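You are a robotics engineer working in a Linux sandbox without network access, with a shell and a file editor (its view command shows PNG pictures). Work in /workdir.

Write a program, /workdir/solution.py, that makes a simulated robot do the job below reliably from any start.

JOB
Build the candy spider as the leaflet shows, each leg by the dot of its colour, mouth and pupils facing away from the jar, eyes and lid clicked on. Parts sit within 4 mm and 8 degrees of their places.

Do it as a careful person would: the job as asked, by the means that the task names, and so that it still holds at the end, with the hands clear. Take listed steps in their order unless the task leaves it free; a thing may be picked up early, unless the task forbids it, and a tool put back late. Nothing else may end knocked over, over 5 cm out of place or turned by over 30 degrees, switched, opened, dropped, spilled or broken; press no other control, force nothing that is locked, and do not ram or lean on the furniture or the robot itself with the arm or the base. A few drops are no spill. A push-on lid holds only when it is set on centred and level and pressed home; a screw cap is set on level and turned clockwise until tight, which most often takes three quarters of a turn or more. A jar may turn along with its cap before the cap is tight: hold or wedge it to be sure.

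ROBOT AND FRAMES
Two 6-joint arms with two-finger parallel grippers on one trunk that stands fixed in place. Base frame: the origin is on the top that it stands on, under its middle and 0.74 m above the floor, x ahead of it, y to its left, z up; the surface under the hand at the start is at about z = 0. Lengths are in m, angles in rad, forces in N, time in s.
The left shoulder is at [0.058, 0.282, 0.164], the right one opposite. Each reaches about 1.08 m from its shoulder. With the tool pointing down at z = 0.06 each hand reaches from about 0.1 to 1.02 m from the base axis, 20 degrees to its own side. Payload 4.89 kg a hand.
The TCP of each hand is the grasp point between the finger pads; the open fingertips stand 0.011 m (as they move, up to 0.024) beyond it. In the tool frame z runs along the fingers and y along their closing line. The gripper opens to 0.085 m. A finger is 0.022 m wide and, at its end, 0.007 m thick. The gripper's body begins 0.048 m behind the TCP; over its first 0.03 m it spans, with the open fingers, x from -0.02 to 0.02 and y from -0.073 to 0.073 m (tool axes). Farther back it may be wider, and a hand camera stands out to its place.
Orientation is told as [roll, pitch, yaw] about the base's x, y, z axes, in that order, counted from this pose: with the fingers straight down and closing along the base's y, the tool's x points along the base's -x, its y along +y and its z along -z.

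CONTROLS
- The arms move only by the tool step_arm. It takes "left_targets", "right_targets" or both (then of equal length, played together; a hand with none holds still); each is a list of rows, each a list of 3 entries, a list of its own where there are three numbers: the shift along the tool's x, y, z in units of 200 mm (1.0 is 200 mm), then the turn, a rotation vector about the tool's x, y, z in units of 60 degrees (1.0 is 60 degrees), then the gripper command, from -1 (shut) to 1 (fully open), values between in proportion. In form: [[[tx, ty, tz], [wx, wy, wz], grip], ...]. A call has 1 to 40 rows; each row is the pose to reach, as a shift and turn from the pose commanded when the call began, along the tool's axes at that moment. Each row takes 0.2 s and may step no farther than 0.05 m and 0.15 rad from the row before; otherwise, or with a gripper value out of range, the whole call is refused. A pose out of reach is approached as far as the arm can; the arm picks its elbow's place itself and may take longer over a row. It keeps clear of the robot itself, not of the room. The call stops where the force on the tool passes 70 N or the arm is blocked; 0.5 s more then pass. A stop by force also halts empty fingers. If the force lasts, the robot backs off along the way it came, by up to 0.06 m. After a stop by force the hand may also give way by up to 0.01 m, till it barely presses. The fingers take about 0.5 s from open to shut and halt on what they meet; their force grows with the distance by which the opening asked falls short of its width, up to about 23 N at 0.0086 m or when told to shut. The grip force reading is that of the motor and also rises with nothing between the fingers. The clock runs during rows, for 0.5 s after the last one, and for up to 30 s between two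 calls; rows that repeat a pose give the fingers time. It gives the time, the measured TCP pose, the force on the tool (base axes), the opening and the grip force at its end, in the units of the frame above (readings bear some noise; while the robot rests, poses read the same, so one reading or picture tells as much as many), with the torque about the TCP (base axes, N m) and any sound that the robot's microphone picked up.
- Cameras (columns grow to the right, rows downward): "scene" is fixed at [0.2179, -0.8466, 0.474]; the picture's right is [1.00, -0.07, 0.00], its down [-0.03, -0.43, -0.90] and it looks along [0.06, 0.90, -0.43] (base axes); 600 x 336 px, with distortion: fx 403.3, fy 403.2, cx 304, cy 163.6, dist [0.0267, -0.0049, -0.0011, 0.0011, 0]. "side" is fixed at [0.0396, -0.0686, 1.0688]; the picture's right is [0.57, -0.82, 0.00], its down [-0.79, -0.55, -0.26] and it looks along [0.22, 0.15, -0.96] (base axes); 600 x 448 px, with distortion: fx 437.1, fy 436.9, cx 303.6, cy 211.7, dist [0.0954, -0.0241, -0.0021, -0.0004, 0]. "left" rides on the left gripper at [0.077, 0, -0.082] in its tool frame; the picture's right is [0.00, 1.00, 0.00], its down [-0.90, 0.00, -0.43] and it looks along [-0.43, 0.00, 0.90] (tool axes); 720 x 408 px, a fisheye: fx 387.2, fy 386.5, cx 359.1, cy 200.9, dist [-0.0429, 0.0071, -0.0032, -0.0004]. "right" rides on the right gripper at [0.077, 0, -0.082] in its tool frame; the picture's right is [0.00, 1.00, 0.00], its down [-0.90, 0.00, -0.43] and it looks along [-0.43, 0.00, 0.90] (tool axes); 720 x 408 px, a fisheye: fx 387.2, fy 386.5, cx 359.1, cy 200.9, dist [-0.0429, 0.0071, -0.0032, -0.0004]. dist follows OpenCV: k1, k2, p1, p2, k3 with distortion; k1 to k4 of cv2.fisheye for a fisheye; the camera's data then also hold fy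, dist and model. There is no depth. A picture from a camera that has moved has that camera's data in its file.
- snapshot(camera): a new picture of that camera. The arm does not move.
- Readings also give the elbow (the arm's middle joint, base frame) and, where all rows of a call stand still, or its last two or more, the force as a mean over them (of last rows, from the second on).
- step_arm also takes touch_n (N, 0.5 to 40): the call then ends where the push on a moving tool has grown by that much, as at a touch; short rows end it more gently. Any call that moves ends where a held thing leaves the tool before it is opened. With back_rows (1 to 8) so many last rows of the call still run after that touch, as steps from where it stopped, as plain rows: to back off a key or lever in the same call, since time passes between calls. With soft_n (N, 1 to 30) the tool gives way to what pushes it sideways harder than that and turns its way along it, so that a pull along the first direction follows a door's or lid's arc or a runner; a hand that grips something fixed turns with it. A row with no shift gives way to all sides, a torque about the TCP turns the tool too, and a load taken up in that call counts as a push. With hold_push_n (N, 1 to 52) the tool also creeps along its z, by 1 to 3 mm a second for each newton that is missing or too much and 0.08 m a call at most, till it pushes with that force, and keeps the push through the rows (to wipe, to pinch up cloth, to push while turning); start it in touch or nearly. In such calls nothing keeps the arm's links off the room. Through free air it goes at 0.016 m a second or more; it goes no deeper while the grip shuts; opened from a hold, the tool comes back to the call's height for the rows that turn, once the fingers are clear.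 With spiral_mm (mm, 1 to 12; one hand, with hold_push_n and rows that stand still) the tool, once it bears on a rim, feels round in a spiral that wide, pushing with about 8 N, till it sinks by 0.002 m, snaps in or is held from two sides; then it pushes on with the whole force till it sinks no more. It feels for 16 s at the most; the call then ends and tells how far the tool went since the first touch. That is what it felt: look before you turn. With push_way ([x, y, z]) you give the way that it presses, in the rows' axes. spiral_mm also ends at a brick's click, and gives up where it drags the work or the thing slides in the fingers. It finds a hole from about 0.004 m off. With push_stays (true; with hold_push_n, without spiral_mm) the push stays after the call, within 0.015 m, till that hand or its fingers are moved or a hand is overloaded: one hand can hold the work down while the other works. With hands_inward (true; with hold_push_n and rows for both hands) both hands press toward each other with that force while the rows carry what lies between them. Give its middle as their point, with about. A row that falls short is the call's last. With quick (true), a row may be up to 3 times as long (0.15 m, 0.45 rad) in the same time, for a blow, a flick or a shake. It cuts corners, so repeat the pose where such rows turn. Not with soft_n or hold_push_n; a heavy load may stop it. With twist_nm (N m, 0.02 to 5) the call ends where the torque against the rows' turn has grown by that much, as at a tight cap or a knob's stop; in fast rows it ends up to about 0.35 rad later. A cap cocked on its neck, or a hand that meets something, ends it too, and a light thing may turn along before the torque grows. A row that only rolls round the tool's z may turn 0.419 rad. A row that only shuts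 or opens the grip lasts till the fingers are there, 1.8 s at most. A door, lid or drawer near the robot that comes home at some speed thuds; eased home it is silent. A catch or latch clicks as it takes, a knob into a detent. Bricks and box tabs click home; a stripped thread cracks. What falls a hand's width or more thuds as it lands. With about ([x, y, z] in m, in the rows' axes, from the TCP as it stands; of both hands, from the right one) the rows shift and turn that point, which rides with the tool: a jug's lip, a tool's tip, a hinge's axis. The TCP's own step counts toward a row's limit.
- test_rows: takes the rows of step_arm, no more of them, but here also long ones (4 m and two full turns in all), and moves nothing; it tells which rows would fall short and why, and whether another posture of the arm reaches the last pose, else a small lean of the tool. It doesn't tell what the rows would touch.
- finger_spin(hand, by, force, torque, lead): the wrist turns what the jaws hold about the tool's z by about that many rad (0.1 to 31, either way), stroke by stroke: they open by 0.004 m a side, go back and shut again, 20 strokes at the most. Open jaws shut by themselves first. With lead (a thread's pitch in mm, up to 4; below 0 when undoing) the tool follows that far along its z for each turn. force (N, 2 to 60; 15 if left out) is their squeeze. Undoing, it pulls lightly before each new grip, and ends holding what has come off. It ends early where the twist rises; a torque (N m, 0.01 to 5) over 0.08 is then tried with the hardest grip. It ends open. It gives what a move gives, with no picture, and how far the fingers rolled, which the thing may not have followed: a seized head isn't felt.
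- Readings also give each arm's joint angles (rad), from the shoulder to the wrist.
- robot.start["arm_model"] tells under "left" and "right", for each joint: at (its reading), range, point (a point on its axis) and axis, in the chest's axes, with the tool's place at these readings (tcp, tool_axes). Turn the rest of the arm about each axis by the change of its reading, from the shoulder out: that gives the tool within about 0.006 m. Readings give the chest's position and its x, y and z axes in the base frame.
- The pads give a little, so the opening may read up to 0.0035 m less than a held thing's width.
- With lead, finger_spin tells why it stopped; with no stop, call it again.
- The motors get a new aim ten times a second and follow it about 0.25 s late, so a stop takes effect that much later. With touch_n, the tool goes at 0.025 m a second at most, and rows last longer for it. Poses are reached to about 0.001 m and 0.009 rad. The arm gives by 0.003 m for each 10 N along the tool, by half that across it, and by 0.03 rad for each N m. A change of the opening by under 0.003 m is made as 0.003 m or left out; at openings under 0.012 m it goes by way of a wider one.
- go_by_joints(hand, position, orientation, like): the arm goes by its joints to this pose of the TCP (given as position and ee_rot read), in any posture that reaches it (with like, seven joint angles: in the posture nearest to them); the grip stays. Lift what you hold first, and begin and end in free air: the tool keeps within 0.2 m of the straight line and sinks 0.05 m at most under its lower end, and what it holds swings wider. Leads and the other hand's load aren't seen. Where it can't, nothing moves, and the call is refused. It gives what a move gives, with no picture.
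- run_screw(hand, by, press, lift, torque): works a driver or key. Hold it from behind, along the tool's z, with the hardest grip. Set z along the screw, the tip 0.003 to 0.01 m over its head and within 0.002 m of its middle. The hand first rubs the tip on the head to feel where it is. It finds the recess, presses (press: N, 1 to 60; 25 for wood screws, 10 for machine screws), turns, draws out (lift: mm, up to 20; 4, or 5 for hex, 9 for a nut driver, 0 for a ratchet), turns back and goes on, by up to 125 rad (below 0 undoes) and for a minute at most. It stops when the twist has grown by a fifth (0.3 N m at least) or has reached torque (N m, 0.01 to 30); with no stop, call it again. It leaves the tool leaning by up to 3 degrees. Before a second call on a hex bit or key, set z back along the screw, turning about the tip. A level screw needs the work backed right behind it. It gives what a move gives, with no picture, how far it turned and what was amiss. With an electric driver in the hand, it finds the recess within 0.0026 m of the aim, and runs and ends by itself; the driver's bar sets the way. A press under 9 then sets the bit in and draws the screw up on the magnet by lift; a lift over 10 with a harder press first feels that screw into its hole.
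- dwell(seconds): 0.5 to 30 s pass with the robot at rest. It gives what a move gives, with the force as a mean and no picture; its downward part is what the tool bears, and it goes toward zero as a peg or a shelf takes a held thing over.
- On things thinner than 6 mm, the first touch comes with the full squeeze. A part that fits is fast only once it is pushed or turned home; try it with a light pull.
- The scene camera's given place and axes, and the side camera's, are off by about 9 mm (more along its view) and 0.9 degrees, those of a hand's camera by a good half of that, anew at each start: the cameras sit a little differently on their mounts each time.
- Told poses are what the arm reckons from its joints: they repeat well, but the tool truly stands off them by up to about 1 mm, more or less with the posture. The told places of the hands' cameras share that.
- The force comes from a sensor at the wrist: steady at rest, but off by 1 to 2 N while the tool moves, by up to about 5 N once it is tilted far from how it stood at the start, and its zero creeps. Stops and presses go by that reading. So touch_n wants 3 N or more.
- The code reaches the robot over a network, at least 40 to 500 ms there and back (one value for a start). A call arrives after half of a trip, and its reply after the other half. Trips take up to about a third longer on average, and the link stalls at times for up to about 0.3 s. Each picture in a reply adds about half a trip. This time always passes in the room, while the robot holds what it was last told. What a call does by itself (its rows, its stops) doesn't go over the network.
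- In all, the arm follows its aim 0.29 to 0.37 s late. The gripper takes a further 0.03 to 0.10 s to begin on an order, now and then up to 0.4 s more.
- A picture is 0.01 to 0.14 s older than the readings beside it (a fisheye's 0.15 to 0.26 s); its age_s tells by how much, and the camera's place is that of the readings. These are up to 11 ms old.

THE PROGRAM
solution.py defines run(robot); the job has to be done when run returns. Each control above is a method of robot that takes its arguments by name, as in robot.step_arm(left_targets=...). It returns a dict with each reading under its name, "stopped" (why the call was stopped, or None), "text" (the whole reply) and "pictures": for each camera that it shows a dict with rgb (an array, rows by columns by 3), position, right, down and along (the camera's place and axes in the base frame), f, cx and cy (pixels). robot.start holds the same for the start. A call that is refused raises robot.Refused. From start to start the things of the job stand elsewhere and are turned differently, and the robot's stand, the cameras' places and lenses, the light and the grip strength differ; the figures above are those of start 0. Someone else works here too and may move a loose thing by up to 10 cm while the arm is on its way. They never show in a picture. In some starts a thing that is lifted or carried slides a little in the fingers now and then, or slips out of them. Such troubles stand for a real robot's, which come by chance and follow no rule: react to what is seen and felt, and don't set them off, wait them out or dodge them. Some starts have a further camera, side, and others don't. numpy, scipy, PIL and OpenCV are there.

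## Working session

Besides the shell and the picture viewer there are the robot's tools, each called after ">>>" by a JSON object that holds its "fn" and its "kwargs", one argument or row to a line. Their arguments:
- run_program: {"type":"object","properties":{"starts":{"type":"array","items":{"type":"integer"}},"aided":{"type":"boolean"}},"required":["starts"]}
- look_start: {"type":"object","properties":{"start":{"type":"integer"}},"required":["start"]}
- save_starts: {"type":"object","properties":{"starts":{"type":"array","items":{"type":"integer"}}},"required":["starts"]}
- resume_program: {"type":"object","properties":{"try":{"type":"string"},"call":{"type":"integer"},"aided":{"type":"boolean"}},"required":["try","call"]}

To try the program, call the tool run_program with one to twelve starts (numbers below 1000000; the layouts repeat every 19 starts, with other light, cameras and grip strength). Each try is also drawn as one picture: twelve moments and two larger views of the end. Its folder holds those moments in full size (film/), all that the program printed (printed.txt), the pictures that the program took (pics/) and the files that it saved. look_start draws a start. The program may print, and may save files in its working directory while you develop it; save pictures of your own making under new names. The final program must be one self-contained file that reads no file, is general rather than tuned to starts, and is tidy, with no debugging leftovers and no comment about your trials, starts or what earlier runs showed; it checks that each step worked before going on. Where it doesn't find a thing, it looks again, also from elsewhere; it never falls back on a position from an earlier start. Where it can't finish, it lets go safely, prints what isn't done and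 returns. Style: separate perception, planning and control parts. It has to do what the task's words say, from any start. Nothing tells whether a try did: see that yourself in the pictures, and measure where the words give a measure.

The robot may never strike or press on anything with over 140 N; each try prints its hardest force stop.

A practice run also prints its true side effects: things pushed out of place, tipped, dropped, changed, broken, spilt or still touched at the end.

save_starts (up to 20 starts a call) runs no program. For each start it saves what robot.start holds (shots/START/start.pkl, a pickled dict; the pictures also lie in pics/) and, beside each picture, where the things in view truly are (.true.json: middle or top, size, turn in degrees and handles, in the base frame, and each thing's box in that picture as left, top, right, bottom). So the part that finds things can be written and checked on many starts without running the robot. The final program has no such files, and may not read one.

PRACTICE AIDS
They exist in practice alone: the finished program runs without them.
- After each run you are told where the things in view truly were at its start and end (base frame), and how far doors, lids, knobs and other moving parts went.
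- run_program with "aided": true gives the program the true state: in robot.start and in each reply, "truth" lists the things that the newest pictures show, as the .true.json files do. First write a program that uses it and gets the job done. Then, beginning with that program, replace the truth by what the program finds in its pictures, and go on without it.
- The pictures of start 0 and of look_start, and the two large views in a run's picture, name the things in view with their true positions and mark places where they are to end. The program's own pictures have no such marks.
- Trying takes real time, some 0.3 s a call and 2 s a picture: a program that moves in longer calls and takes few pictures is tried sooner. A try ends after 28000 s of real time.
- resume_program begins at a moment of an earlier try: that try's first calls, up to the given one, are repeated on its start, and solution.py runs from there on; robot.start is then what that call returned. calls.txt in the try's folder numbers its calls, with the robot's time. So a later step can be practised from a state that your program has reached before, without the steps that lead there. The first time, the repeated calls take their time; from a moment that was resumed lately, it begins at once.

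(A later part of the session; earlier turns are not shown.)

```bash
cd /workdir && cat src/3_*
```

```text
# ----------------------------------------------------------------------------------------------
# Perception
# ----------------------------------------------------------------------------------------------

NOMINAL_MOUNT = pose(rot([-0.3485, -0.3488, 1.5432]), [0.0769, 0.0, -0.0814])
UPRIGHT_BONUS = 0.04
PICTURE_SLACK = 1.0, 1.0, 0.4
DOUBT = 0.6
ROBOT_FEET = [(0.0, 0.0), (0.06, 0.42), (0.06, -0.42)]


@dataclass(eq=False)
class Thing:
    """A part: its pose, the part that it is seated on, and whether the pose is good enough to grasp by.

    balks counts the times that no way was found to take it.
    """
    kind: Kind
    pose: np.ndarray
    base: 'Thing' = None
    sure: bool = False
    balks: int = 0

    @property
    def middle(self):
        return apply(self.pose, self.kind.model.middle)

    @property
    def lowest(self):
        return apply(self.pose, self.kind.model.outline)[:, 2].min()


class Scene:
    """What is known to be where."""

    def __init__(self):
        self.things = []
        self.board = None

    def move(self, thing, frame):
        """Give a part a new pose; what is seated on it goes along."""
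        for other in self.things:
            if other.base is thing:
                self.move(other, frame @ inv(thing.pose) @ other.pose)
        thing.pose = frame

    def forget(self, thing):
        for other in [other for other in self.things if other.base is thing]:
            self.forget(other)
        self.things.remove(thing)

    def solids(self, skip=()):
        """(model, pose) of every part and fixture."""
        found = [(thing.kind.model, thing.pose) for thing in self.things if thing not in skip]
        if self.board is not None:
            found += [(model, self.board) for model in STANDS + [LEAFLET]]
        return found

    @property
    def wall(self):
        """The x at which the table ends, at the wall behind the leaflet."""
        return 0.39 + (0.3 if self.board is None else self.board[0, 3])

    def floor(self, points, margin=0.0):
        """Height of the board or the table under points."""
        if self.board is None:
            return np.full(np.shape(points)[:-1], BOARD_TOP)
        local = apply(inv(self.board), points)
        return BOARD_TOP * ((abs(local[..., 0] - 0.02) < 0.16 + margin) & (abs(local[..., 1]) < 0.43 + margin))

    def floors(self, place):
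        """The heights on which a part near place might rest."""
        return sorted({float(self.floor(place, margin)) for margin in (-0.015, 0.015)})


class Camera:
    """A hand's fisheye camera: its place on the tool and its colour balance."""

    def __init__(self):
        self.mount = NOMINAL_MOUNT.copy()
        self.balance = None


class View:
    """One picture of a hand camera, with the grippers as they stood in it."""

    def __init__(self, picture, camera, tool, grippers):
        self.rgb, self.camera, self.tool, self.grippers = picture['rgb'], camera, tool, grippers
        self.focal = np.array([picture['f'], picture['fy']])
        self.centre = np.array([picture['cx'], picture['cy']])
        self.bend = np.r_[np.asarray(picture['dist'])[::-1], 1.0]
        self.size = np.array(self.rgb.shape[1::-1])
        self.maps = {}

    @property
    def pose(self):
        return self.tool @ self.camera.mount

    def project(self, points, frame=None):
        """Pixels of points in the base frame, seen from this view's pose or from frame."""
        local = apply(inv(self.pose if frame is None else frame), points)
        off_axis = norm(local[..., :2]) + 1e-12
        angle = np.arctan2(off_axis, local[..., 2])
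        scale = angle * np.polyval(self.bend, np.minimum(angle, 1.3) ** 2) / off_axis
        return local[..., :2] * scale[..., None] * self.focal + self.centre

    def rays(self, pixels):
        flat = (pixels - self.centre) / self.focal
        bent = angle = norm(flat) + 1e-12
        for _ in range(6):
            angle = bent / np.polyval(self.bend, angle ** 2)
        local = np.concatenate([flat * (np.sin(angle) / bent)[..., None], np.cos(angle)[..., None]], -1)
        return local @ self.pose[:3, :3].T

    def shows(self, pixels, border=2):
        return ((pixels > border) & (pixels < self.size - 1 - border)).all(-1)

    def image(self):
        """The picture, smoothed and scaled so that the lit board is about 1 in each channel."""
        image = cv2.GaussianBlur(self.rgb.astype(np.float32), (0, 0), 0.7) / self.camera.balance
        return image / np.percentile(image[:300:4, ::4].mean(2), 75).astype(np.float32)

    def likeness(self, colour):
        """For each pixel, from 0 to 1, how well it passes for the colour."""
        if colour not in self.maps:
            self.maps[colour] = self.classify(colour).astype(np.float32)
        return self.maps[colour]

    def classify(self, colour):
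        red, green, blue = np.log(self.image + 0.06).transpose(2, 0, 1)
        warm, cold, light = red - green, blue - green, self.image.max(2)
        if colour == PURPLE:
            return ramp(cold, 0.22, 0.42) * ramp(warm, 0.0, 0.1)
        if colour == ORANGE:
            return ramp(warm + 0.5 * cold, 0.15, 0.27) * ramp(cold, 0.04, -0.06) * ramp(light, 0.2, 0.35)
        if colour == RED:
            return ramp(warm, 0.45, 0.7) * ramp(cold, 0.3, 0.15) * ramp(cold, -0.25, -0.1)
        if colour == DARK:
            grey = ramp(np.hypot(warm, cold - 0.1), 0.36, 0.22)
            return ramp(self.image[..., 0] - np.clip(cold, 0, 0.25), 0.56, 0.34) * grey
        if colour == GREEN:
            return ramp(-warm, 0.04, 0.12) * ramp(-cold, 0.0, 0.08) * ramp(light, 0.25, 0.4)
        if colour == CANDY:
            return self.gaudiness(warm, cold)
        if colour in (GLASS, WHITE):
            return np.full_like(light, 0.5)
        if colour == GLINT:
            return closed(self.likeness(DARK), 15) - self.likeness(DARK)
        if colour == WEB:
            return ramp(cv2.GaussianBlur(self.likeness(GLINT), (0, 0), 3), 0.05, 0.25)
        return ramp(light / (closed(light, 33) + 0.01), 0.85, 0.6)

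    def prominence(self, colour):
        """A map in which parts of the colour stand out from the table and the board."""
        if colour == WHITE:
            red, green, blue = self.image.transpose(2, 0, 1) + 0.01
            return 2 * blue * ramp(green / red, 0.75, 0.9) * ramp(green / blue, 0.6, 0.75)
        if colour == GREEN:
            return (np.minimum(6 * cv2.GaussianBlur(self.likeness(GREEN), (0, 0), 5), 1) + self.likeness(CANDY)) / 2
        return closed(self.likeness(colour), 7)

    def gaudiness(self, warm, cold):
        """Where the hues round a pixel spread in every direction, as they do among the sweets."""
        size = 0.005 * self.focal[0] / max(self.pose[2, 3] - 0.04, 0.15)

        def mean(values):
            return cv2.GaussianBlur(values, (0, 0), size)

        warm, cold = warm * (self.image.max(2) > 0.3), cold * (self.image.max(2) > 0.3)
        a, b = mean(warm * warm) - mean(warm) ** 2, mean(cold * cold) - mean(cold) ** 2
        c = mean(warm * cold) - mean(warm) * mean(cold)
        spread = np.sqrt(np.maximum((a + b) / 2 - np.hypot((a - b) / 2, c), 0))
        return cv2.erode(closed(ramp(spread, 0.02, 0.045), 3 * size), disc(1.5 * size))

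    def reaches(self, rays, distances, solids):
        """Whether each ray gets as far as its distance without meeting a gripper or one of the solids."""
        origin, free = self.pose[:3, 3], np.ones(len(rays), bool)
        for model, frame in self.grippers + list(solids):
            near = free & (norm(np.cross(rays, apply(frame, model.middle) - origin)) < model.radius)
            if near.any():
                free[near] = model.depths(apply(inv(frame), origin), rays[near] @ frame[:3, :3]).min(1) > distances[near]
        return free

    def uncovered(self, solids):
        """1 for the pixels that show neither a gripper nor any of the solids, else 0."""
        mask = np.ones(self.rgb.shape[:2], np.uint8)
        for model, frame in self.grippers + list(solids):
            for corners in model.corners:
                points = apply(frame, corners)
                if len(points) <= 8:
                    points = np.vstack([points, ((points[:, None] + points) / 2).reshape(-1, 3)])
                points = points[unit(points - self.pose[:3, 3]) @ self.pose[:3, 2] > 0.25]
                if len(points) > 2:
                    cv2.fillConvexPoly(mask, cv2.convexHull(self.project(points).round().astype(np.int32)), 0)
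        return cv2.erode(mask, np.ones((5, 5), np.uint8), borderValue=0).astype(np.float32)


def disc(size):
    return cv2.getStructuringElement(cv2.MORPH_ELLIPSE, (int(size) | 1,) * 2)


def closed(image, size):
    """The image with its dark specks and lines, up to size, filled in."""
    return cv2.morphologyEx(image, cv2.MORPH_CLOSE, disc(size))


def sample(image, pixels):
    """Values of an image at an array of pixels (rows by columns by 2)."""
    return cv2.remap(image, pixels.astype(np.float32), None, cv2.INTER_LINEAR, borderMode=cv2.BORDER_REPLICATE)


def nearest(views, place, count):
    """The views that show place from nearest by."""
    showing = [view for view in views if view.shows(view.project(place), 20)] or views
    return sorted(showing, key=lambda view: norm(view.pose[:3, 3] - place))[:count]


def table_grid(x, y, z, step):
    """Points of a level rectangle, rows along x and columns along y."""
    return np.stack(np.meshgrid(np.arange(*x, step), np.arange(*y, step), [z], indexing='ij'), -1)[:, :, 0]


def balance_colours(views):
    """Take the board, which fills the middle of the table, as each camera's grey."""
    grid = table_grid((0.22, 0.48), (-0.3, 0.3), BOARD_TOP, 0.01)
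    for camera in {view.camera for view in views}:
        seen = [(view.rgb, view.project(grid)) for view in views if view.camera is camera]
        colours = np.vstack([sample(rgb, pixels)[views[0].shows(pixels)] for rgb, pixels in seen]).astype(np.float32)
        colours = colours[(colours.mean(1) > np.percentile(colours.mean(1), 40)) & (colours.max(1) < 253)]
        camera.balance = np.median(colours / colours.mean(1, keepdims=True), axis=0)


def sightings(cue, views, solids):
    """Places where the pictures show the cue's patch, the clearest first."""
    grid = table_grid((0.0, 0.7), (-0.66, 0.64), cue.height, cue.radius / 4)
    total, weight = np.zeros((2,) + grid.shape[:2])
    for view in views:
        pixels, distance = view.project(grid), norm(grid - view.pose[:3, 3])
        image = cv2.GaussianBlur(view.prominence(cue.colour), (0, 0), 1.5)
        size = (cue.radius * view.focal[0] / distance)[..., None]
        inner, outer = (np.sort([sample(image, pixels + size * scale * heading(azimuth)[:2]) for azimuth in circle(10)], 0)
                        for scale in (0.55, 1.5))
        seen = view.shows(pixels) * (sample(cv2.blur(view.uncovered(solids), (15, 15)), pixels) * 0.35 / distance) ** 4
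        total += seen * (inner[3:7].mean(0) - outer[-3])
        weight += seen
    score = cv2.GaussianBlur(total / (weight + 0.15), (0, 0), 1)
    for foot in ROBOT_FEET:
        score[norm(grid[..., :2] - foot) < 0.085] = 0
    peaks = (score == cv2.dilate(score, np.ones((9, 9), np.uint8))) & (score > 0.12)
    return list(grid[peaks][np.argsort(-score[peaks])])


class ColourScore:
    """Rates many poses of a model at once by how much of it lies on pixels of the right colours."""

    def __init__(self, model, views, solids):
        self.model, self.views = model, views
        self.points, self.colours, shown = model.spots
        shares = {colour: shown[:, self.colours == colour].sum() / shown.sum() for colour in set(self.colours)}
        self.shown = shown / np.sqrt([shares[colour] for colour in self.colours])
        self.shown /= self.shown.sum(1).mean()
        self.masks = [view.uncovered(solids) for view in views]
        self.maps = [{colour: (2 * cv2.GaussianBlur(view.likeness(colour), (0, 0), 1.0) - 1) * mask for colour in shares}
                     for view, mask in zip(views, self.masks)]

    def __call__(self, poses):
        points = self.points @ poses[:, :3, :3].transpose(0, 2, 1) + poses[:, None, :3, 3]
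        total = np.zeros(len(poses))
        for view, maps in zip(self.views, self.maps):
            sight = np.einsum('hji,hj->hi', poses[:, :3, :3], view.pose[:3, 3] - points.mean(1))
            weights, pixels = self.shown[(sight @ SIGHTS.T).argmax(1)], view.project(points)
            for colour, image in maps.items():
                own = self.colours == colour
                total += (weights[:, own] * sample(image, pixels[:, own])).sum(1)
        return total / len(self.views)


class ShadeScore:
    """Rates turns of an eye at middle by how much of its light and dark the pupil, the glint and the hole explain."""

    MARKS = ((unit(np.array([11, 0, 0.5])), 0.61, -1.5), (unit(np.array([11, -1.9, 2.4])), 0.14, 1.3), (-Z, 0.34, -0.6))

    def __init__(self, model, views, solids, middle):
        self.model, self.seen = model, []
        for view in views:
            normals = spread_directions(1500)
            normals = normals[normals @ unit(view.pose[:3, 3] - middle) > 0.35]
            pixels, sight = view.project(middle + 0.011 * normals), middle + 0.012 * normals - view.pose[:3, 3]
            free = view.shows(pixels) & view.reaches(unit(sight), norm(sight), solids)
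            if free.sum() > 20:
                self.seen.append((normals[free], sample(np.log(view.image.mean(2) + 0.05), pixels[None, free])[0]))

    def __call__(self, poses):
        gain, total = np.zeros(len(poses)), 1.0
        for normals, shade in self.seen:
            marks = sum(depth * ramp(poses[:, :3, :3] @ way @ normals.T, np.cos(size + 0.05), np.cos(size - 0.05))
                        for way, size, depth in self.MARKS)
            smooth = np.linalg.qr(np.column_stack([np.ones(len(normals)), normals]))[0]
            shade, marks = shade - shade @ smooth @ smooth.T, marks - marks @ smooth @ smooth.T
            gain += 2 * marks @ shade - (marks ** 2).sum(1)
            total += shade @ shade
        return gain / total


def jostled(poses, middle, shift, turn, random):
    """Each of the poses, moved at random about the model's middle by about shift and turn (per axis)."""
    moved = poses.copy()
    moved[:, :3, :3] = rot(random.normal(size=(len(poses), 3)) * turn) @ poses[:, :3, :3]
    moved[:, :3, 3] += (poses[:, :3, :3] - moved[:, :3, :3]) @ middle + random.normal(size=(len(poses), 3)) * shift
    return moved


def resting_poses(kind, place, floor, spread, count, upright, random):
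    """Random poses in which a part might rest on the floor, with its middle near place."""
    downs = [-Z] if upright else kind.lies_on
    axes = np.array([rot(swing(down, -Z)) for down in downs])
    heights = floor - (axes[:, 2] @ kind.model.outline.T).min(1)
    chosen = random.integers(len(axes), size=count)
< truncated lines 320-333 >
...       for other in best):
            best.append(candidate)
    best, rows = np.array(best), np.arange(len(best))
    for scale in 0.75 ** np.arange(8):
        tries = jostled(np.repeat(best, 30, axis=0), model.middle, shift * scale, turn * scale, random)
        tries[::30] = best
        values = score(tries).reshape(-1, 30)
        best = tries[rows * 30 + values.argmax(1)]
    return best[np.argsort(-values.max(1))]


class Outline:
    """The visible outline of a model's pieces in one view, and the picture's edges across it."""

    def __init__(self, view, model, frame, solids, reach):
        self.view = view
        self.points, self.normals, pieces = self.trace(model, frame)
        self.pixels = view.project(apply(frame, self.points))
        keep = view.shows(self.pixels, 4) & self.visible(model, frame, solids, pieces) & (model.colours[pieces] != WEB)
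        self.points, self.normals, self.pixels = self.points[keep], self.normals[keep], self.pixels[keep]
        self.colours = model.colours[pieces[keep]]
        self.offsets = np.arange(-4 * int(reach), 4 * int(reach) + 1) / 4
        self.edges = self.find_edges() if keep.any() else np.zeros((0, len(self.offsets)))

    def trace(self, model, frame):
        points, normals, pieces = [], [], []
        for index, corners in enumerate(model.corners):
            pixels = self.view.project(apply(frame, corners))
            ring = cv2.convexHull(pixels.astype(np.float32), returnPoints=False)[:, 0]
            sides = pixels[np.roll(ring, -1)] - pixels[ring]
            lengths = norm(sides) + 1e-9
            ends = np.cumsum(lengths)
            count = int(np.clip(ends[-1] / 2.5, 8, 150))
            marks = (np.arange(count) + 0.5) / count * ends[-1]
            side = np.searchsorted(ends, marks)
            back = ((ends[side] - marks) / lengths[side])[:, None]
            points.append(corners[ring[side]] * back + corners[np.roll(ring, -1)[side]] * (1 - back))
            normals.append(unit(sides[side][:, ::-1] * (1, -1)))
            pieces += [index] * count
        return np.vstack(points), np.vstack(normals), np.array(pieces)

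    def visible(self, model, frame, solids, pieces):
        """Whether each point is in sight and borders on another colour."""
        origin = self.view.pose[:3, 3]
        inner, outer = (self.view.rays(self.pixels + self.normals * step) for step in (-0.7, 1.5))
        own, beside = (model.depths(apply(inv(frame), origin), rays @ frame[:3, :3]) for rays in (inner, outer))
        distance = norm(apply(frame, self.points) - origin)
        keep = (own.argmin(1) == pieces) & (np.isinf(beside.min(1)) | (model.colours[beside.argmin(1)] != model.colours[pieces]))
        for rays in (inner, outer):
            keep[keep] = self.view.reaches(rays[keep], distance[keep], solids)
        return keep

    def find_edges(self):
        """For each point and offset, from 0 to 1, how likely the piece's edge lies there."""
        steps = np.arange(self.offsets[0] - 3, self.offsets[-1] + 3.1, 0.25)
        lines = self.pixels[:, None] + self.normals[:, None] * steps[:, None]
        shades = np.sqrt(sample(self.view.image, lines))
        contrast = norm(shades[:, 6:] - shades[:, :-6])[:, 8:-8]
        middle = contrast[:, 1:-1]
        edges = (middle > contrast[:, :-2]) * (middle >= contrast[:, 2:]) * middle ** 2 / (middle ** 2 + 0.022 ** 2)
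        sweet = np.isin(self.colours, (CANDY, GLASS))
        if sweet.any():
            beyond = cv2.dilate(np.pad(middle[sweet], ((0, 0), (0, 12)))[:, 12:], np.ones((1, 41), np.uint8), anchor=(0, 0))
            edges[sweet] *= np.minimum(1.5 * middle[sweet] ** 2 / (middle[sweet] ** 2 + beyond ** 2 + 1e-9), 1)
        for colour in set(self.colours) - {CANDY, GLASS, WHITE}:
            own = self.colours == colour
            like = sample(self.view.likeness(colour), lines[own])
            strongest = cv2.dilate(middle[own], np.ones((1, 25), np.uint8))
            edges[own] *= np.clip(0.1 + 1.5 * (like[:, 3:-21] - like[:, 21:-3]), 0, 1) * middle[own] / (strongest + 1e-6)
        return edges

    def slopes(self, frame, pivot):
        """How far each point moves across the outline (px) for each of six small moves about pivot."""
        moves = [pivot @ twist(step) @ inv(pivot) @ frame for step in np.eye(6) * 1e-4]
        return np.column_stack([((self.view.project(apply(moved, self.points)) - self.pixels) * self.normals).sum(1) / 1e-4
                                for moved in moves])

    def match(self, expected, blur):
        """The offset of the edge near each expected offset, and the trust in it."""
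        weights = self.edges * np.exp(-0.5 * ((self.offsets - expected[:, None]) / blur) ** 2)
        mass = weights.sum(1) + 1e-9
        return weights @ self.offsets / mass, np.minimum(mass, 1.0)


def best_shift(outlines, slopes, ranges):
    """The shift within ranges (per axis) that lays the outlines on the most edges."""
    axes = [np.linspace(-size, size, 2 * int(min(size / MM, 7)) + 1) * (size >= MM) for size in ranges]
    shifts = np.array(list(itertools.product(*axes)))
    total = np.zeros(len(shifts))
    for outline, slope in zip(outlines, slopes):
        spread = np.minimum(outline.edges @ np.exp(-0.5 * ((outline.offsets[:, None] - outline.offsets) / 1.3) ** 2), 1)
        columns = ((slope[::2, :3] @ shifts.T - outline.offsets[0]) * 4).round().astype(int)
        total += np.take_along_axis(spread[::2], columns.clip(0, len(outline.offsets) - 1), 1).sum(0)
    return shifts[np.argmax(total * (1 - 0.05 * norm(shifts / np.maximum(ranges, MM)) ** 2))]


@dataclass
class Fit:
    """A fitted pose, and the share of its outline that lies on edges."""
    pose: np.ndarray
    support: float
    merit: float = 0.0


def fit_edges(model, start, views, solids, slack, pivot=None, firm=None):
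    """Move a model from start till its outline lies on the pictures' edges.

    slack tells how far start may be off, along and about the axes of pivot (the base's axes at the
    model's middle if left out). With firm, start is off by no more than that unless the edges show
    so clearly. Each picture may be a little shifted, and show the outline a little wide or narrow.
    """
    own = pose(None, apply(start, model.middle)) if pivot is None else pivot
    loose = np.r_[slack, np.tile(PICTURE_SLACK, len(views))]
    frame, slack, moved = start, loose.copy(), np.zeros(len(loose))
    scale = max(view.focal[0] / norm(view.pose[:3, 3] - apply(start, model.middle)) for view in views)
    wide = np.clip(1.3 * scale * slack[:3].max(), 6, 24)
    for stage, (reach, blurs) in enumerate(((wide, (2.5, 2, 2, 1.5, 1.5)), (5, (2, 1.5, 1.5, 1.2, 1)), (4, (1, 1, 1, 0.8, 0.8)))):
        pivot = shifted(own, own[:3, :3] @ moved[:3])
        outlines = [Outline(view, model, frame, solids, reach) for view in views]
        slopes = [np.hstack([outline.slopes(frame, pivot), np.kron(row, np.insert(outline.normals, 2, 1, axis=1))])
                  for outline, row in zip(outlines, np.eye(len(views)))]
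        step, moved[6:] = np.r_[np.zeros(6), moved[6:]], 0
        if stage == 0:
            step[:3] = best_shift(outlines, slopes, slack[:3])
        for blur in blurs:
            offsets, trust = np.hstack([outline.match(slope @ step, blur) for outline, slope in zip(outlines, slopes)])
            weighted = np.vstack(slopes).T * trust * 0.5
            if firm is not None and stage > 0:
                slack[:6] = np.minimum(np.hypot(firm, DOUBT * (moved + step)[:6]), loose[:6])
            step = np.linalg.solve(weighted @ np.vstack(slopes) + np.diag(slack ** -2), weighted @ offsets - moved / slack ** 2)
        frame, moved = pivot @ twist(step) @ inv(pivot) @ frame, moved + step
    return Fit(frame, trust.sum() / (len(trust) + 10))


def level_slack(shift, turn, height=0.5 * MM):
    """The slack of a part that stands upright at a known height."""
    return shift, shift, height, 0.004, 0.004, turn


def free_slack(shift, turn):
    return shift, shift, shift, turn, turn, turn


def locate(kind, place, spread, views, solids, floors, hint=None, upright=False):
    """Fit a part with its middle within spread of place: at hint, or resting on one of the floors, maybe upright."""
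    model, random, slack, fits = kind.model, np.random.default_rng(0), 6 * MM, []
    if kind is EYE:
        globe = fit_edges(GLOBE, pose(None, place), views, solids, (spread, spread, spread, MM, MM, MM))
        place, spread, slack = globe.pose[:3, 3], 0.0, 1.5 * MM
        score = ShadeScore(model, views, solids, place)
        if place[2] > 0.03:
            floors = [place[2] - model.middle[2]]
    else:
        score = ColourScore(model, views, solids)

    def rate(start, slack, bonus=0.0):
        fit = fit_edges(model, start, views, solids, slack)
        fit.merit = fit.support + 0.5 * score(fit.pose[None])[0] + bonus
        if bonus or not kind.stands or tilt_of(fit.pose) > kind.wobble:
            fits.append(fit)
            fits.sort(key=lambda fit: -fit.merit)

    if hint is not None:
        rate(hint, free_slack(3 * MM, 0.02), UPRIGHT_BONUS)
    for floor in floors if kind.stands else ():
        poses = resting_poses(kind, place, floor, spread, 500, True, random)
        for start in climb(score, poses, 1 if model.round else 2, spread / 4 * (X + Y), 0.2 * Z):
            rate(start, level_slack(slack, 0.15), UPRIGHT_BONUS)
    if not upright:
        poses = resting_poses(kind, place, floors[0], spread, 3000, False, random)
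        if kind is EYE:
            poses[:, :3, 3] = place - poses[:, :3, :3] @ model.middle
        for start in climb(score, poses, 10, spread / 4, 0.2)[:4]:
            rate(start, free_slack(slack, 0.15))
    for _ in range(8):
        if tilt_of(fits[0].pose) > kind.wobble and kind is not EYE:
            rate(jostled(fits[0].pose[None], model.middle, MM, 0.1, random)[0], free_slack(4 * MM, 0.15))
    return fits[0]


def refit(kind, start, views, solids, pivot, firm):
    """Fit a part that should be within firm of start, but may have slid, and turned most easily about the y of pivot."""
    model = kind.model
    slack = np.array(firm) + (3 * MM, 3 * MM, 3 * MM, firm[3], 0.04, firm[5])
    if kind is EYE:
        return fit_edges(model, start, views, solids, free_slack(4 * MM, 0.005), pivot, firm)
    local, random = pose(pivot[:3, :3].T), np.random.default_rng(0)
    guesses = inv(local) @ jostled(np.tile(local @ start, (400, 1, 1)), model.middle, 5 * MM, 3 * slack[3:], random)
    other = climb(ColourScore(model, views, solids), guesses, 2, 2 * MM, slack[3])[0]
    near = fit_edges(model, start, views, solids, slack, pivot, firm)
    far = fit_edges(model, other, views, solids, slack, pivot)
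    return far if far.support > near.support + 0.07 else near


def refit_seated(kind, seat, views, solids):
    return refit(kind, seat, views, solids, seat, free_slack(0.7 * MM, 0.012))


def refit_held(kind, grip, tool, views, solids):
    firm = 0.5 * MM, 0.3 * MM, 0.5 * MM, grip.play, max(grip.play, 0.006), grip.play
    return refit(kind, tool @ inv(grip.tool), views, solids, tool @ pose(None, Z * (fingertip(grip.width) - 0.011)), firm)


def register(views, body, solids):
    """Fit the body in the first view, and shift the other views so that they show it there too."""
    fits = [fit_edges(BODY.model, body, [view], solids, level_slack(4 * MM, 0.04, 0.1 * MM)) for view in views]
    for view, fit in zip(views[1:], fits[1:]):
        if min(fit.support, fits[0].support) > BODY.proof:
            view.tool = fits[0].pose @ inv(fit.pose) @ view.tool
    return fits[0] if fits[0].support > BODY.proof else max(fits, key=lambda fit: fit.support)


def locate_board(body, views):
    """Find the board, near the body, by the legs in its stands; gives its pose and the legs."""
    kinds, random, legs = list(LEGS.values()), np.random.default_rng(0), []
    scores = [ColourScore(kind.model, views, []) for kind in kinds]
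    places = body[:3, 3] + table_grid((-0.132, 0.133), (-0.132, 0.133), -body[2, 3], 0.006).reshape(-1, 3)
    tries = np.array([pose(axes, place) for axes in (None, body[:3, :3]) for place in places])
    for scale in 0.5 ** np.arange(6):
        rates = np.array([[score(tries @ stand) for score in scores] for stand in LEG_STANDS])
        best = rates.max(1).sum(0).argmax()
        board, held = tries[best], rates[:, :, best].argmax(1)
        tries = np.r_[[board], jostled(np.tile(board, (80, 1, 1)), 0 * Z, 4 * MM * scale * (X + Y), 0.02 * scale * Z, random)]
    for index, stand in zip(held, board @ LEG_STANDS):
        kind = kinds[index]
        fit = fit_edges(kind.model, stand, nearest(views, stand[:3, 3], 3), [], level_slack(3 * MM, 0.005))
        legs.append(Thing(kind, fit.pose, sure=fit.support > 0.75 * kind.proof))
    return board, legs


def dot_colours(body, views):
    """The colour of the dot by each of the body's leg holes."""
    dots = apply(body, [0.0255 * heading(azimuth) for azimuth, _ in LEG_PLACES])
    votes = [sum(sample(view.likeness(colour), view.project(dots)[None])[0] for view in views) for colour in LEGS]
    return [list(LEGS)[index] for index in np.argmax(votes, axis=0)]


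def calibrate(camera, views, body):
    """Find the camera's true place on its tool from views of the body's dots; gives the body's pose, or None."""
    matches, random = [], np.random.default_rng(0)
    for view in views:
        score = ColourScore(BODY.model, [view], [])
        guesses = jostled(np.tile(body, (400, 1, 1)), 0 * Z, (0.012, 0.012, 0), 0.03 * Z, random)
        guess = climb(score, guesses, 2, np.array([3, 3, 6]) * MM, 0.02 * Z)[0]
        fit = fit_edges(BODY.model, guess, [view], [], (3 * MM, 3 * MM, 5 * MM, 0.02, 0.02, 0.05))
        outline = Outline(view, BODY.model, fit.pose, [], 3)
        offsets, trust = outline.match(np.zeros(len(outline.points)), 1.0)
        dots = outline.colours != DARK
        if dots.sum() > 40 and trust[dots].mean() > 0.4:
            found = outline.pixels + outline.normals * offsets[:, None]
            matches.append((view, outline.points[dots], outline.normals[dots], found[dots], np.sqrt(trust[dots])))
    if len(matches) < 5:
        return None

    def placed(values):
        return pose(rot(Z * values[9]), values[6:9])

    def misses(values):
        mount = NOMINAL_MOUNT @ twist(values[:6])
        rows = [((view.project(apply(placed(values), points), view.tool @ mount) - found) * normals).sum(1) * trust
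                for view, points, normals, found, trust in matches]
        return np.concatenate(rows + [[(values[8] - BODY_TOP) / (0.3 * MM)]])

    values = np.r_[np.zeros(6), body[:3, 3], np.arctan2(body[1, 0], body[0, 0])]
    for loss in ('linear', 'soft_l1'):
        values = least_squares(misses, values, x_scale=MM, loss=loss, f_scale=0.5).x
    if np.std(misses(values)) > 0.7:
        return None
    camera.mount = NOMINAL_MOUNT @ twist(values[:6])
    return placed(values)
```

```bash
cd /workdir && cat src/4_*
```

```text
# ----------------------------------------------------------------------------------------------
# Planning
# ----------------------------------------------------------------------------------------------

SIDES = {'left': 1, 'right': -1}
ROLL_LIMIT = 2.98
SELF_GAP = 0.025
LINK_GAP = 0.012
OPEN = 0.085
RELEASE = 0.008
APPROACH = 0.045
HOVER = 0.004
SET_DOWN = 0.003
STEEPEST = 1.21
MARGINS = 2.5 * MM, 0.5 * MM


def chain(*capsules):
    """Balls (x, y, z, radius) along capsules (one end, other end, radius)."""
    balls = []
    for a, b, radius in capsules:
        shares = np.linspace(0, 1, int(norm(b - a) / 0.03) + 2)[:, None]
        balls.append(np.hstack([a + shares * (b - a), np.full_like(shares, radius)]))
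    return np.vstack(balls)


def box_gap(boxes, frame, points):
    """Distance of each point from the nearest of the boxes, which lie in frame."""
    local = apply(inv(frame), points)[:, None]
    outside = np.maximum(boxes[:, 0] - local, local - boxes[:, 1])
    return (norm(np.maximum(outside, 0)) + np.minimum(outside.max(2), 0)).min(1)


def ball_gap(a, b):
    return (norm(a[:, None, :3] - b[:, :3]) - a[:, 3:] - b[:, 3]).min()


POST = chain((np.zeros(3), Z * 1.0, 0.05))


@dataclass(eq=False)
class Slot:
    """A place in the spider: the kind of part, the slot that it sits on, its pose there, and the part in it."""
    name: str
    kind: Kind
    base: 'Slot' = None
    seat: np.ndarray = None
    thing: Thing = None

    @property
    def pose(self):
        return self.base.thing.pose @ self.seat


def leaflet_steps(body, colours):
    """The spider's slots in the order of the leaflet, given the colours of the dots."""
    base = Slot('body', BODY, thing=body)
    jar = Slot('jar', JAR, base, pose(None, (0.078, 0, -0.016)))
    head = Slot('head', HEAD, base, pose(rot(Z * np.pi), (-0.064, 0, 0)))
    legs = [Slot(f'{kind.name} at {np.degrees(azimuth):.0f} degrees', kind, base, pose(rot(Z * azimuth), 0.038 * heading(azimuth)))
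            for colour, kind in LEGS.items() for (azimuth, _), dot in zip(LEG_PLACES, colours) if dot == colour]
    eyes = [Slot(f'{side} eye', EYE, head, pose(None, (0.003, 0.0127 * sign, 0.0444))) for side, sign in SIDES.items()]
    return [jar, Slot('lid', LID, jar, pose(None, (0, 0, 0.0665))), *legs, head, *eyes]


@dataclass(eq=False)
class Move:
    """Which hand takes a part how, with the fingers how far open, and where it puts it."""
    hand: 'Hand'
    grip: Grip
    opening: float
    goal: np.ndarray


class Posture:
    """Where an arm's links lie for a pose of its tool."""

    def __init__(self, side, tool):
        self.sign, self.pointing = SIDES[side], tool[:3, 2]
        self.shoulder = np.array([0.06, 0.42 * self.sign, 0.164])
        self.wrist = tool[:3, 3] - 0.242 * self.pointing
        out = self.wrist - self.shoulder
        radius = max(np.hypot(out[0], out[1]), 0.134)
        self.ahead = heading(np.arctan2(out[1], out[0]) + self.sign * np.arcsin(0.134 / radius))
        sideways = np.cross(self.pointing, np.cross(Z, self.ahead))
        self.wrist_axis = unit(sideways)
        self.roll = np.arctan2(-tool[:3, 1] @ self.wrist_axis, -tool[:3, 0] @ self.wrist_axis)
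        self.knuckle = self.wrist - 0.1 * self.wrist_axis
        self.span = np.array([self.ahead, Z]) @ (self.knuckle - self.shoulder)
        self.reachable = (radius > 0.15 and 0.168 < norm(self.span) < 0.805 and norm(sideways) > 0.35
                          and self.wrist_axis @ self.ahead > 0.2 and abs(self.roll) < ROLL_LIMIT)

    def axes(self, roll):
        """The tool's axes with the last joint at roll."""
        across = np.cross(self.pointing, self.wrist_axis)
        x = np.sin(roll) * across - np.cos(roll) * self.wrist_axis
        return np.column_stack([x, np.cross(self.pointing, x), self.pointing])

    def balls(self):
        """The arm as balls: its root (foot, shoulder, upper arm), its middle, and its wrist."""
        reach, inward = norm(self.span), self.sign * np.cross(self.ahead, Z)
        rise = np.arctan2(*self.span[::-1]) + np.arccos(np.clip((0.027 + reach ** 2) / (0.85 * reach), -1, 1))
        upper = np.cos(rise) * self.ahead + np.sin(rise) * Z
        top, elbow, joint = self.shoulder, self.shoulder + 0.425 * upper, self.knuckle - 0.127 * inward
        root = chain((top - 0.164 * Z, top + 0.02 * Z, 0.06), (top + 0.038 * inward, top + 0.158 * inward, 0.06),
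                     (top + 0.138 * inward, top + 0.138 * inward + 0.4 * upper, 0.05))
        middle = chain((elbow + 0.027 * inward, elbow + 0.147 * inward, 0.055), (elbow + 0.007 * inward, joint, 0.038),
                       (joint - 0.02 * inward, joint + 0.12 * inward, 0.04))
        wrist = chain((self.knuckle, self.wrist, 0.04),
                      (self.wrist - 0.02 * self.pointing, self.wrist + 0.1 * self.pointing, 0.04))
        return root, middle, wrist


class Planner:
    """Chooses poses and paths that the arms can take without touching anything."""

    def __init__(self, scene, hands):
        self.scene, self.hands = scene, hands
        self.failed = []

    def room(self, hand, tool, opening, skip=(), load=None, partner=None):
        """The least gap round the gripper (and its load) at tool; negative where the arm can't go.

        partner is (tool, opening) of the other hand, where that is to stand elsewhere than now.
        """
        posture, boxes = Posture(hand.side, tool), gripper_boxes(round(opening / MM))
        if not posture.reachable:
            return -1.0
        other_tool, other_opening = partner or (hand.other.tool, hand.other.width)
        root, middle, wrist = posture.balls
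        limbs = np.vstack([middle, wrist])
        other = np.vstack(Posture(hand.other.side, other_tool).balls + (POST,))
        robot = np.vstack([root, other])
        corners = apply(tool, gripper_model(round(opening / MM)).outline)
        own = min((box_gap(boxes, tool, robot[:, :3]) - robot[:, 3]).min(), ball_gap(limbs, other), ball_gap(wrist, root))
        if own < SELF_GAP / 2 or (limbs[:, 2] - limbs[:, 3]).min() < 2 * LINK_GAP or abs(limbs[:, 1]).max() > 0.8:
            return -1.0
        gaps = [0.05, 3 * (own - SELF_GAP), (corners[:, 2] - self.scene.floor(corners, 0.005)).min(),
                self.scene.wall - max(corners[:, 0].max(), (limbs[:, 0] + limbs[:, 3]).max())]
        cargo = None
        if load is not None:
            cargo = apply(tool @ load.hold, load.thing.kind.model.skin[::4])
            gaps += [(cargo[:, 2] - BOARD_TOP).min(), (norm(cargo[:, None] - robot[:, :3]) - robot[:, 3]).min()]
        solids = self.scene.solids(skip) + [(gripper_model(round(other_opening / MM)), other_tool)]
        for model, frame in solids:
            gaps.append(self.gap_to(model, frame, boxes, tool, limbs, cargo))
        return min(gaps)

    @staticmethod
    def gap_to(model, frame, boxes, tool, limbs, cargo):
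        """The least gap between one solid and a gripper, its arm and its cargo."""
        middle, least = apply(frame, model.middle), 0.05
        if box_gap(boxes, tool, middle[None])[0] < model.radius + least:
            local = inv(frame) @ tool
            near = model.skin[norm(model.skin - apply(local, -0.06 * Z)) < 0.16]
            least = box_gap(boxes, local, near).min(initial=least)
        near = limbs[norm(limbs[:, :3] - middle) < model.radius + 0.1]
        if len(near):
            distances = model.tree.query(apply(inv(frame), near[:, :3]), distance_upper_bound=0.12)[0]
            least = min(least, (distances - near[:, 3]).min() - LINK_GAP)
        if cargo is not None and norm(cargo - middle).min() < model.radius + 0.03:
            least = min(least, model.tree.query(apply(inv(frame), cargo), distance_upper_bound=0.03)[0].min())
        return least

    @staticmethod
    def glide(side, start, end):
        """Poses from start to end: the TCP goes straight and the last joint turns evenly."""
        rolls = Posture(side, start).roll, Posture(side, end).roll
        lean = swing(start[:3, 2], end[:3, 2])
        count = int(max(gap(start, end)[0] / 0.025, (abs(rolls[1] - rolls[0]) + norm(lean)) / 0.12)) + 1
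        poses = []
        for share in np.arange(1, count + 1) / count:
            tool = pose(rot(lean * share) @ start[:3, :3], start[:3, 3] + share * (end[:3, 3] - start[:3, 3]))
            poses.append(pose(Posture(side, tool).axes(rolls[0] + share * (rolls[1] - rolls[0])), tool[:3, 3]))
        return poses

    def route(self, hand, goal):
        """Poses that lead the hand to goal through free air, or None."""
        skip = [hand.load.thing] if hand.load else []
        opening = hand.width if hand.load else hand.opening

        def room(tool):
            return self.room(hand, tool, opening, skip, hand.load)

        ends = [(tool, room(tool)) for tool in (hand.tool, goal)]

        cruise = 0.045 + (hand.tool[2, 3] - hand.load.thing.lowest if hand.load else 0.075)

        def clear(tool):
            needed = min([0.015] + [spare - 1.5 * MM + 0.1 * gap(tool, end)[0] for end, spare in ends if spare > -0.5])
            height = min([cruise] + [end[2, 3] - 2 * MM + 0.5 * norm((tool - end)[:2, 3]) for end, _ in ends])
            return tool[2, 3] >= height and (room(tool) >= needed or (ends[0][1] < -0.5 and gap(tool, hand.tool)[0] < 0.03))

        for stops in self.detours(hand, goal):
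            if all(map(clear, stops)):
                stops = [hand.tool] + stops + [goal]
                legs = [self.glide(hand.side, a, b) for a, b in zip(stops, stops[1:])]
                poses = sum(legs, [])
                if all(map(clear, poses[::4])) and all(map(clear, poses)):
                    return sum((leg + leg[-1:] for leg in legs), [])[:-1]
        return None

    @staticmethod
    def detours(hand, goal):
        """Lists of stops on the way to goal, the plainest first."""
        start, sign = hand.tool, SIDES[hand.side]
        yield []
        for height in (0.1, 0.13, 0.16, 0.19, 0.23, 0.3, 0.36):
            raised = [shifted(tool, Z * (height - tool[2, 3])) for tool in (start, goal) if tool[2, 3] < height]
            if raised:
                yield raised
        rolls = [Posture(hand.side, tool).roll for tool in (start, goal)]
        for way in (0.1 * (sign * Y + Z), 0.1 * (2 * sign * Y + Z)):
            yield [shifted(goal, way)]
            yield [shifted(start, way)]
        for lift, x, y, z in itertools.product((0.0, 0.05, 0.1), (0.38, 0.3, 0.48), (0.15, 0.35, 0.0), (0.2, 0.3)):
            hub = pose(DOWN, (x, y * sign, z))
            hubs = [pose(Posture(hand.side, hub).axes(roll), hub[:3, 3]) for roll in rolls]
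            yield [shifted(start, lift * Z)] + hubs + [shifted(goal, lift * Z)]

    def view_pose(self, hand, target, direction, distance):
        """A tool pose from which the camera looks at target from direction, or None."""
        place = target + direction * distance
        facing = rot(swing(-Z, -direction)) @ DOWN
        now = Posture(hand.side, hand.tool).roll
        tools = [pose(facing @ rot(Z * roll) @ rot(-0.08 * X), place) @ inv(hand.camera.mount) for roll in circle(12)]
        tools.sort(key=lambda tool: abs(Posture(hand.side, tool).roll - now) + 3 * (1 + tool[2, 2]))
        partners = [(shifted(hand.other.tool, Z * lift), hand.other.width) for lift in ((0, -0.03, 0.03) if hand.other.load else (0,))]
        for tool in tools:
            if (all(self.room(hand, tool, OPEN, partner=partner) > 0.018 for partner in partners)
                    and self.sight_free(hand, tool, place, target)):
                return tool
        return None

    def exposure(self, hand, thing, place):
        """The share of a part that nothing hides from place."""
        skin = thing.kind.model.skin
        points = apply(thing.pose, skin[::len(skin) // 24])
        rays, free = unit(points - place), np.ones(len(points), bool)
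        for model, frame in self.scene.solids([thing]) + [(gripper_model(round(hand.other.width / MM)), hand.other.tool)]:
            if norm(np.cross(rays, apply(frame, model.middle) - place)).min() < model.radius:
                free &= model.depths(apply(inv(frame), place), rays @ frame[:3, :3]).min(1) > norm(points - place)
        return free.mean()

    def viewpoints(self, hand, thing, distance, liking=None):
        """Yield tool poses that show a part well, each from a direction far from those before.

        liking rates the direction of the first; without it, that is near where the camera is now.
        """
        target, used = thing.middle, []
        directions = [heading(azimuth, tilt) for tilt in (0.45, 0.75, 1.0) for azimuth in circle(12)] + [heading(0, 0.05)]
        left = [(direction, self.exposure(hand, thing, target + direction * distance)) for direction in directions]
        near = unit(apply(hand.tool, hand.camera.mount[:3, 3]) - target)

        def worth(option):
            direction, shown = option
            if used:
                return 2 * shown - max(0.2, *(used @ direction)) + 0.1 * direction @ near
            return 2 * shown + (liking(direction) if liking else direction @ near)

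        while left:
            left.sort(key=worth)
            direction = left.pop()[0]
            tools = (self.view_pose(hand, target, direction, distance * scale) for scale in (1.0, 1.25, 1.6))
            tool = next((tool for tool in tools if tool is not None and self.route(hand, tool)), None)
            if tool is not None:
                yield tool
                used.append(direction)

    def observer_poses(self, hand):
        """Poses from which the other hand sees best how the held part might have slid along the pads."""
        own = unit(apply(hand.tool, hand.camera.mount[:3, 3]) - hand.load.thing.middle)
        return self.viewpoints(hand.other, hand.load.thing, 0.2, lambda way: 1.5 * abs(way @ hand.tool[:3, 1]) - max(0.2, way @ own))

    def overview_poses(self, hand, attempt):
        """Tool poses from which the camera looks down on the hand's half of the table, others at each attempt."""
        level = rot(Z * (0, 1.2, -1.2)[attempt] * SIDES[hand.side]) @ rot(swing(DOWN @ hand.camera.mount[:3, 2], -Z)) @ DOWN
        eye = level @ hand.camera.mount[:3, 3]
        places = (((0.42, 0.42), (0.4, 0.14), (0.14, 0.1), (0.23, 0.42)),
                  ((0.5, 0.52), (0.48, 0.28), (0.32, 0.28), (0.3, 0.0), (0.16, 0.2), (0.3, 0.54)),
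                  ((0.38, 0.56), (0.5, 0.36), (0.42, 0.06), (0.18, 0.02), (0.22, 0.28), (0.24, 0.56)))[attempt]
        return [pose(level, (x - eye[0], y * SIDES[hand.side] - eye[1], 0.32 - 0.04 * attempt)) for x, y in places]

    def calibration_poses(self, hand, target):
        """Tool poses that show target at many places in the picture and from many sides."""
        poses = []
        for x, y, distance, yaw, lean in ((0, 0.11, 0.24, 0, -0.15), (0, -0.11, 0.24, 0, -0.15), (0.04, 0, 0.17, 0, -0.15),
                                          (-0.03, 0, 0.27, 0, 0.2), (0.04, 0, 0.2, 1.57, 0.25), (-0.04, 0, 0.2, 1.57, -0.25),
                                          (0.04, 0, 0.2, -1.57, 0.25), (-0.04, 0, 0.2, -1.57, -0.25)):
            axes = rot(Z * yaw) @ rot(-Y * lean) @ DOWN
            eye = pose(axes) @ NOMINAL_MOUNT
            poses.append(pose(axes, target + (x, y, 0) - eye[:3, 2] * distance - eye[:3, 3]))
        return [tool for tool in poses if self.room(hand, tool, OPEN) > 0.015]

    def sight_free(self, hand, tool, place, target):
        balls = np.vstack([Posture(hand.side, tool).balls[0], *Posture(hand.other.side, hand.other.tool).balls])
        return ball_gap(chain((place, target, 0.015)), balls) > 0

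    def parking(self, hand):
        return pose(DOWN, (0.36, 0.47 * SIDES[hand.side], 0.33))

    def hover(self, kind, goal):
        """The pose of a part just clear above goal."""
        return shifted(goal, Z * (kind.stroke + HOVER))

    def can_handle(self, hand, thing, grip, frame, opening, margin, partner=None):
        """Whether the open gripper fits round a part at frame and on its way there, and can lift it clear."""
        tool, parked = frame @ grip.tool, (self.parking(hand.other), OPEN)
        load = Load(thing, grip, inv(grip.tool))
        return (all(self.room(hand, shifted(tool, -back * tool[:3, 2]), width, [thing], None, partner or parked) > margin
                    for back, width in ((0, opening), (APPROACH, opening), (APPROACH / 2, opening), (0, grip.width)))
                and self.room(hand, self.hover(thing.kind, frame) @ grip.tool, grip.width, [thing], load, parked) > 0)

    def opening_for(self, hand, thing, grip, frame, margin, partner=None):
        """The widest opening with which the hand can take a part at frame, or None."""
        openings = (min(grip.width + spare, OPEN) for spare in (0.024, 0.016, 0.01))
        return next((opening for opening in openings
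                     if self.can_handle(hand, thing, grip, frame, opening, margin, partner)), None)

    @staticmethod
    def grips_on(thing):
        """The ways to hold a part. Round the waist of one that lies, they are turned so that some close level."""
        kind, up = thing.kind, thing.pose[2]
        if not kind.stands or tilt_of(thing.pose) < 0.15:
            return kind.grips + kind.side_grips
        turn = pose(rot(Z * np.arctan2(up[1], up[0])))
        return [replace(grip, tool=turn @ grip.tool) for grip in kind.grips]

    def pick_cost(self, hand, thing, grip):
        """How awkward it is to take a part so, counting the times that much the same has failed."""
        tool = thing.pose @ grip.tool
        lean = np.arccos(np.clip(-tool[2, 2], -1, 1))
        if lean > STEEPEST:
            return np.inf
        failures = sum(hand is other and abs(tool - tried).max() < 0.2 and norm((tool - tried)[:3, 3]) < 0.015
                       for other, tried in self.failed)
        return grip.cost + lean ** 2 - 0.5 * SIDES[hand.side] * thing.middle[1] + failures

    def choose(self, thing, goals, steepest, focus, holder=None):
        """The best Move of a part to one of the goals, with the tool at most steepest from upright there; or None.

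        The camera is to be on the side of focus. A holder keeps the part as it has it.
        """
        if holder:
            hands, grips, own = [holder], [Grip(inv(holder.load.hold), holder.width)], np.zeros((1, 1))
        else:
            hands, grips = self.hands, self.grips_on(thing)
            own = np.array([[self.pick_cost(hand, thing, grip) for grip in grips] for hand in hands])
        ends = np.array(goals) @ np.array([grip.tool for grip in grips])[:, None]
        leans = np.arccos(np.clip(-ends[..., 2, 2], -1, 1))
        costs = leans ** 2 + 2 * norm((ends @ NOMINAL_MOUNT[:, 3])[..., :2] - focus[:2])
        costs = own[..., None] + np.where(leans < steepest, costs, np.inf)
        order = np.argsort(costs, axis=None)[:np.isfinite(costs).sum()]

        @functools.lru_cache(None)
        def opening_for(hand, grip, margin):
            return grip.width if holder else self.opening_for(hand, thing, grip, thing.pose, margin)

        for margin in MARGINS:
            for h, g, index in zip(*np.unravel_index(order, costs.shape)):
                hand, grip, opening = hands[h], grips[g], opening_for(hands[h], grips[g], margin)
                if opening and self.can_handle(hand, thing, grip, goals[index], grip.width + RELEASE, margin):
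                    return Move(hand, grip, opening, goals[index])
        return None

    def to_seat(self, thing, slot, holder=None):
        """A Move of a part into its slot, or None."""
        goals = [slot.pose @ pose(rot(Z * turn)) for turn in circle(12 if thing.kind.model.round else 1)]
        return self.choose(thing, goals, 0.3 if thing.kind.clicks else 0.6, slot.base.thing.pose[:3, 3], holder)

    def free_spots(self, thing):
        """A few places on the board with room round them, near a part."""
        others = np.vstack([apply(frame, model.skin[::5]) for model, frame in self.scene.solids([thing])])
        spots = apply(self.scene.board, table_grid((-0.09, 0.14), (-0.38, 0.39), BOARD_TOP, 0.02).reshape(-1, 3))
        spots = spots[norm(spots[:, None, :2] - ROBOT_FEET).min(1) > 0.28]
        free = cKDTree(others[:, :2]).query(spots[:, :2])[0]
        worth = np.minimum(free, 0.1) - 0.1 * norm(spots - thing.middle) - (free < thing.kind.model.radius + 0.015)
        chosen = []
        for spot in spots[np.argsort(-worth)]:
            if len(chosen) < 5 and all(norm(spot - other) > 0.07 for other in chosen):
                chosen.append(spot)
        return chosen

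    def is_open(self, thing, spot, azimuth):
        """Whether a hand can come at a spot aslant from azimuth."""
        tools = [pose(rot(Z * azimuth) @ rot(Y * 0.95) @ rot(Z * roll) @ DOWN, spot + 0.03 * Z) for roll in circle(2)]
        return any(self.room(hand, tool, 0.06, [thing], None, (self.parking(hand.other), OPEN)) > 0
                   for hand in self.hands for tool in tools)

    def to_rest(self, thing, holder=None):
        """A Move that leaves a part on the board: upright, or else on its side or as it is, with its top easy to get at."""
        model, spots = thing.kind.model, self.free_spots(thing)
        up = -holder.load.hold[2, :3] if holder else thing.pose[2, :3]
        tilt, roll = np.arccos(np.clip(up[2], -1, 1)), np.arctan2(up[1], -up[0])
        for goal_tilt in [0.0] * thing.kind.stands + [np.pi / 2] * int(tilt > 1.85) + [tilt]:
            goals = []
            for spot, azimuth in itertools.product(spots, circle(12)):
                axes = rot(Z * azimuth) @ rot(Y * goal_tilt) @ rot(Z * roll)
                if goal_tilt < 0.5 or self.is_open(thing, spot, azimuth):
                    goals.append(pose(axes, spot - (X + Y) * (axes @ model.middle) + Z * (SET_DOWN - (model.outline @ axes[2]).min())))
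            move = self.choose(thing, goals, STEEPEST, thing.middle, holder) if goals else None
            if move:
                return move
        return None

    def handover(self, thing, slot):
        """Two Moves: one hand holds a lying part out aslant, and the other takes it to its slot; or two Nones."""
        lifts = sorted(itertools.product(self.hands, thing.kind.side_grips), key=lambda way: self.pick_cost(way[0], thing, way[1]))
        for margin, (giver, lift) in itertools.product(MARGINS, lifts):
            opening = self.pick_cost(giver, thing, lift) < np.inf and self.opening_for(giver, thing, lift, thing.pose, margin)
            taking = self.taking(giver, thing, lift, slot) if opening else None
            if taking:
                return Move(giver, lift, opening, taking[0]), taking[1]
        return None, None

    def taking(self, giver, thing, lift, slot):
        """A pose in which the giver can hold a part out, and the other hand's Move from there; or None."""
        taker, sign, focus = giver.other, SIDES[giver.side], slot.base.thing.pose[:3, 3]
        up, side = unit(Z - sign * Y), -np.sign(lift.tool[1, 2]) * unit(Z + sign * Y)
        grips = sorted(thing.kind.grips, key=lambda grip: grip.cost + 5 * norm(
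            (slot.pose @ grip.tool @ NOMINAL_MOUNT)[:2, 3] - focus[:2]))
        grips = (grip for grip in grips if self.can_handle(taker, thing, grip, slot.pose, grip.width + RELEASE, MARGINS[-1]))
        for grip, height, y, turn in itertools.product(itertools.islice(grips, 2), (0.1, 0.15, 0.2), (0.1, -0.1, 0), (0, 0.5, -0.5)):
            axes = rot(Z * turn) @ np.column_stack([np.cross(side, up), side, up])
            frame = pose(axes, np.array([focus[0] + 0.03, focus[1] + y, height]) - axes @ thing.kind.model.middle)
            if self.can_handle(giver, thing, lift, frame, lift.width + RELEASE, 0.012):
                opening = self.opening_for(taker, thing, grip, frame, 4 * MM, (frame @ lift.tool, lift.width + RELEASE))
                if opening:
                    return frame, Move(taker, grip, opening, slot.pose)
        return None
```

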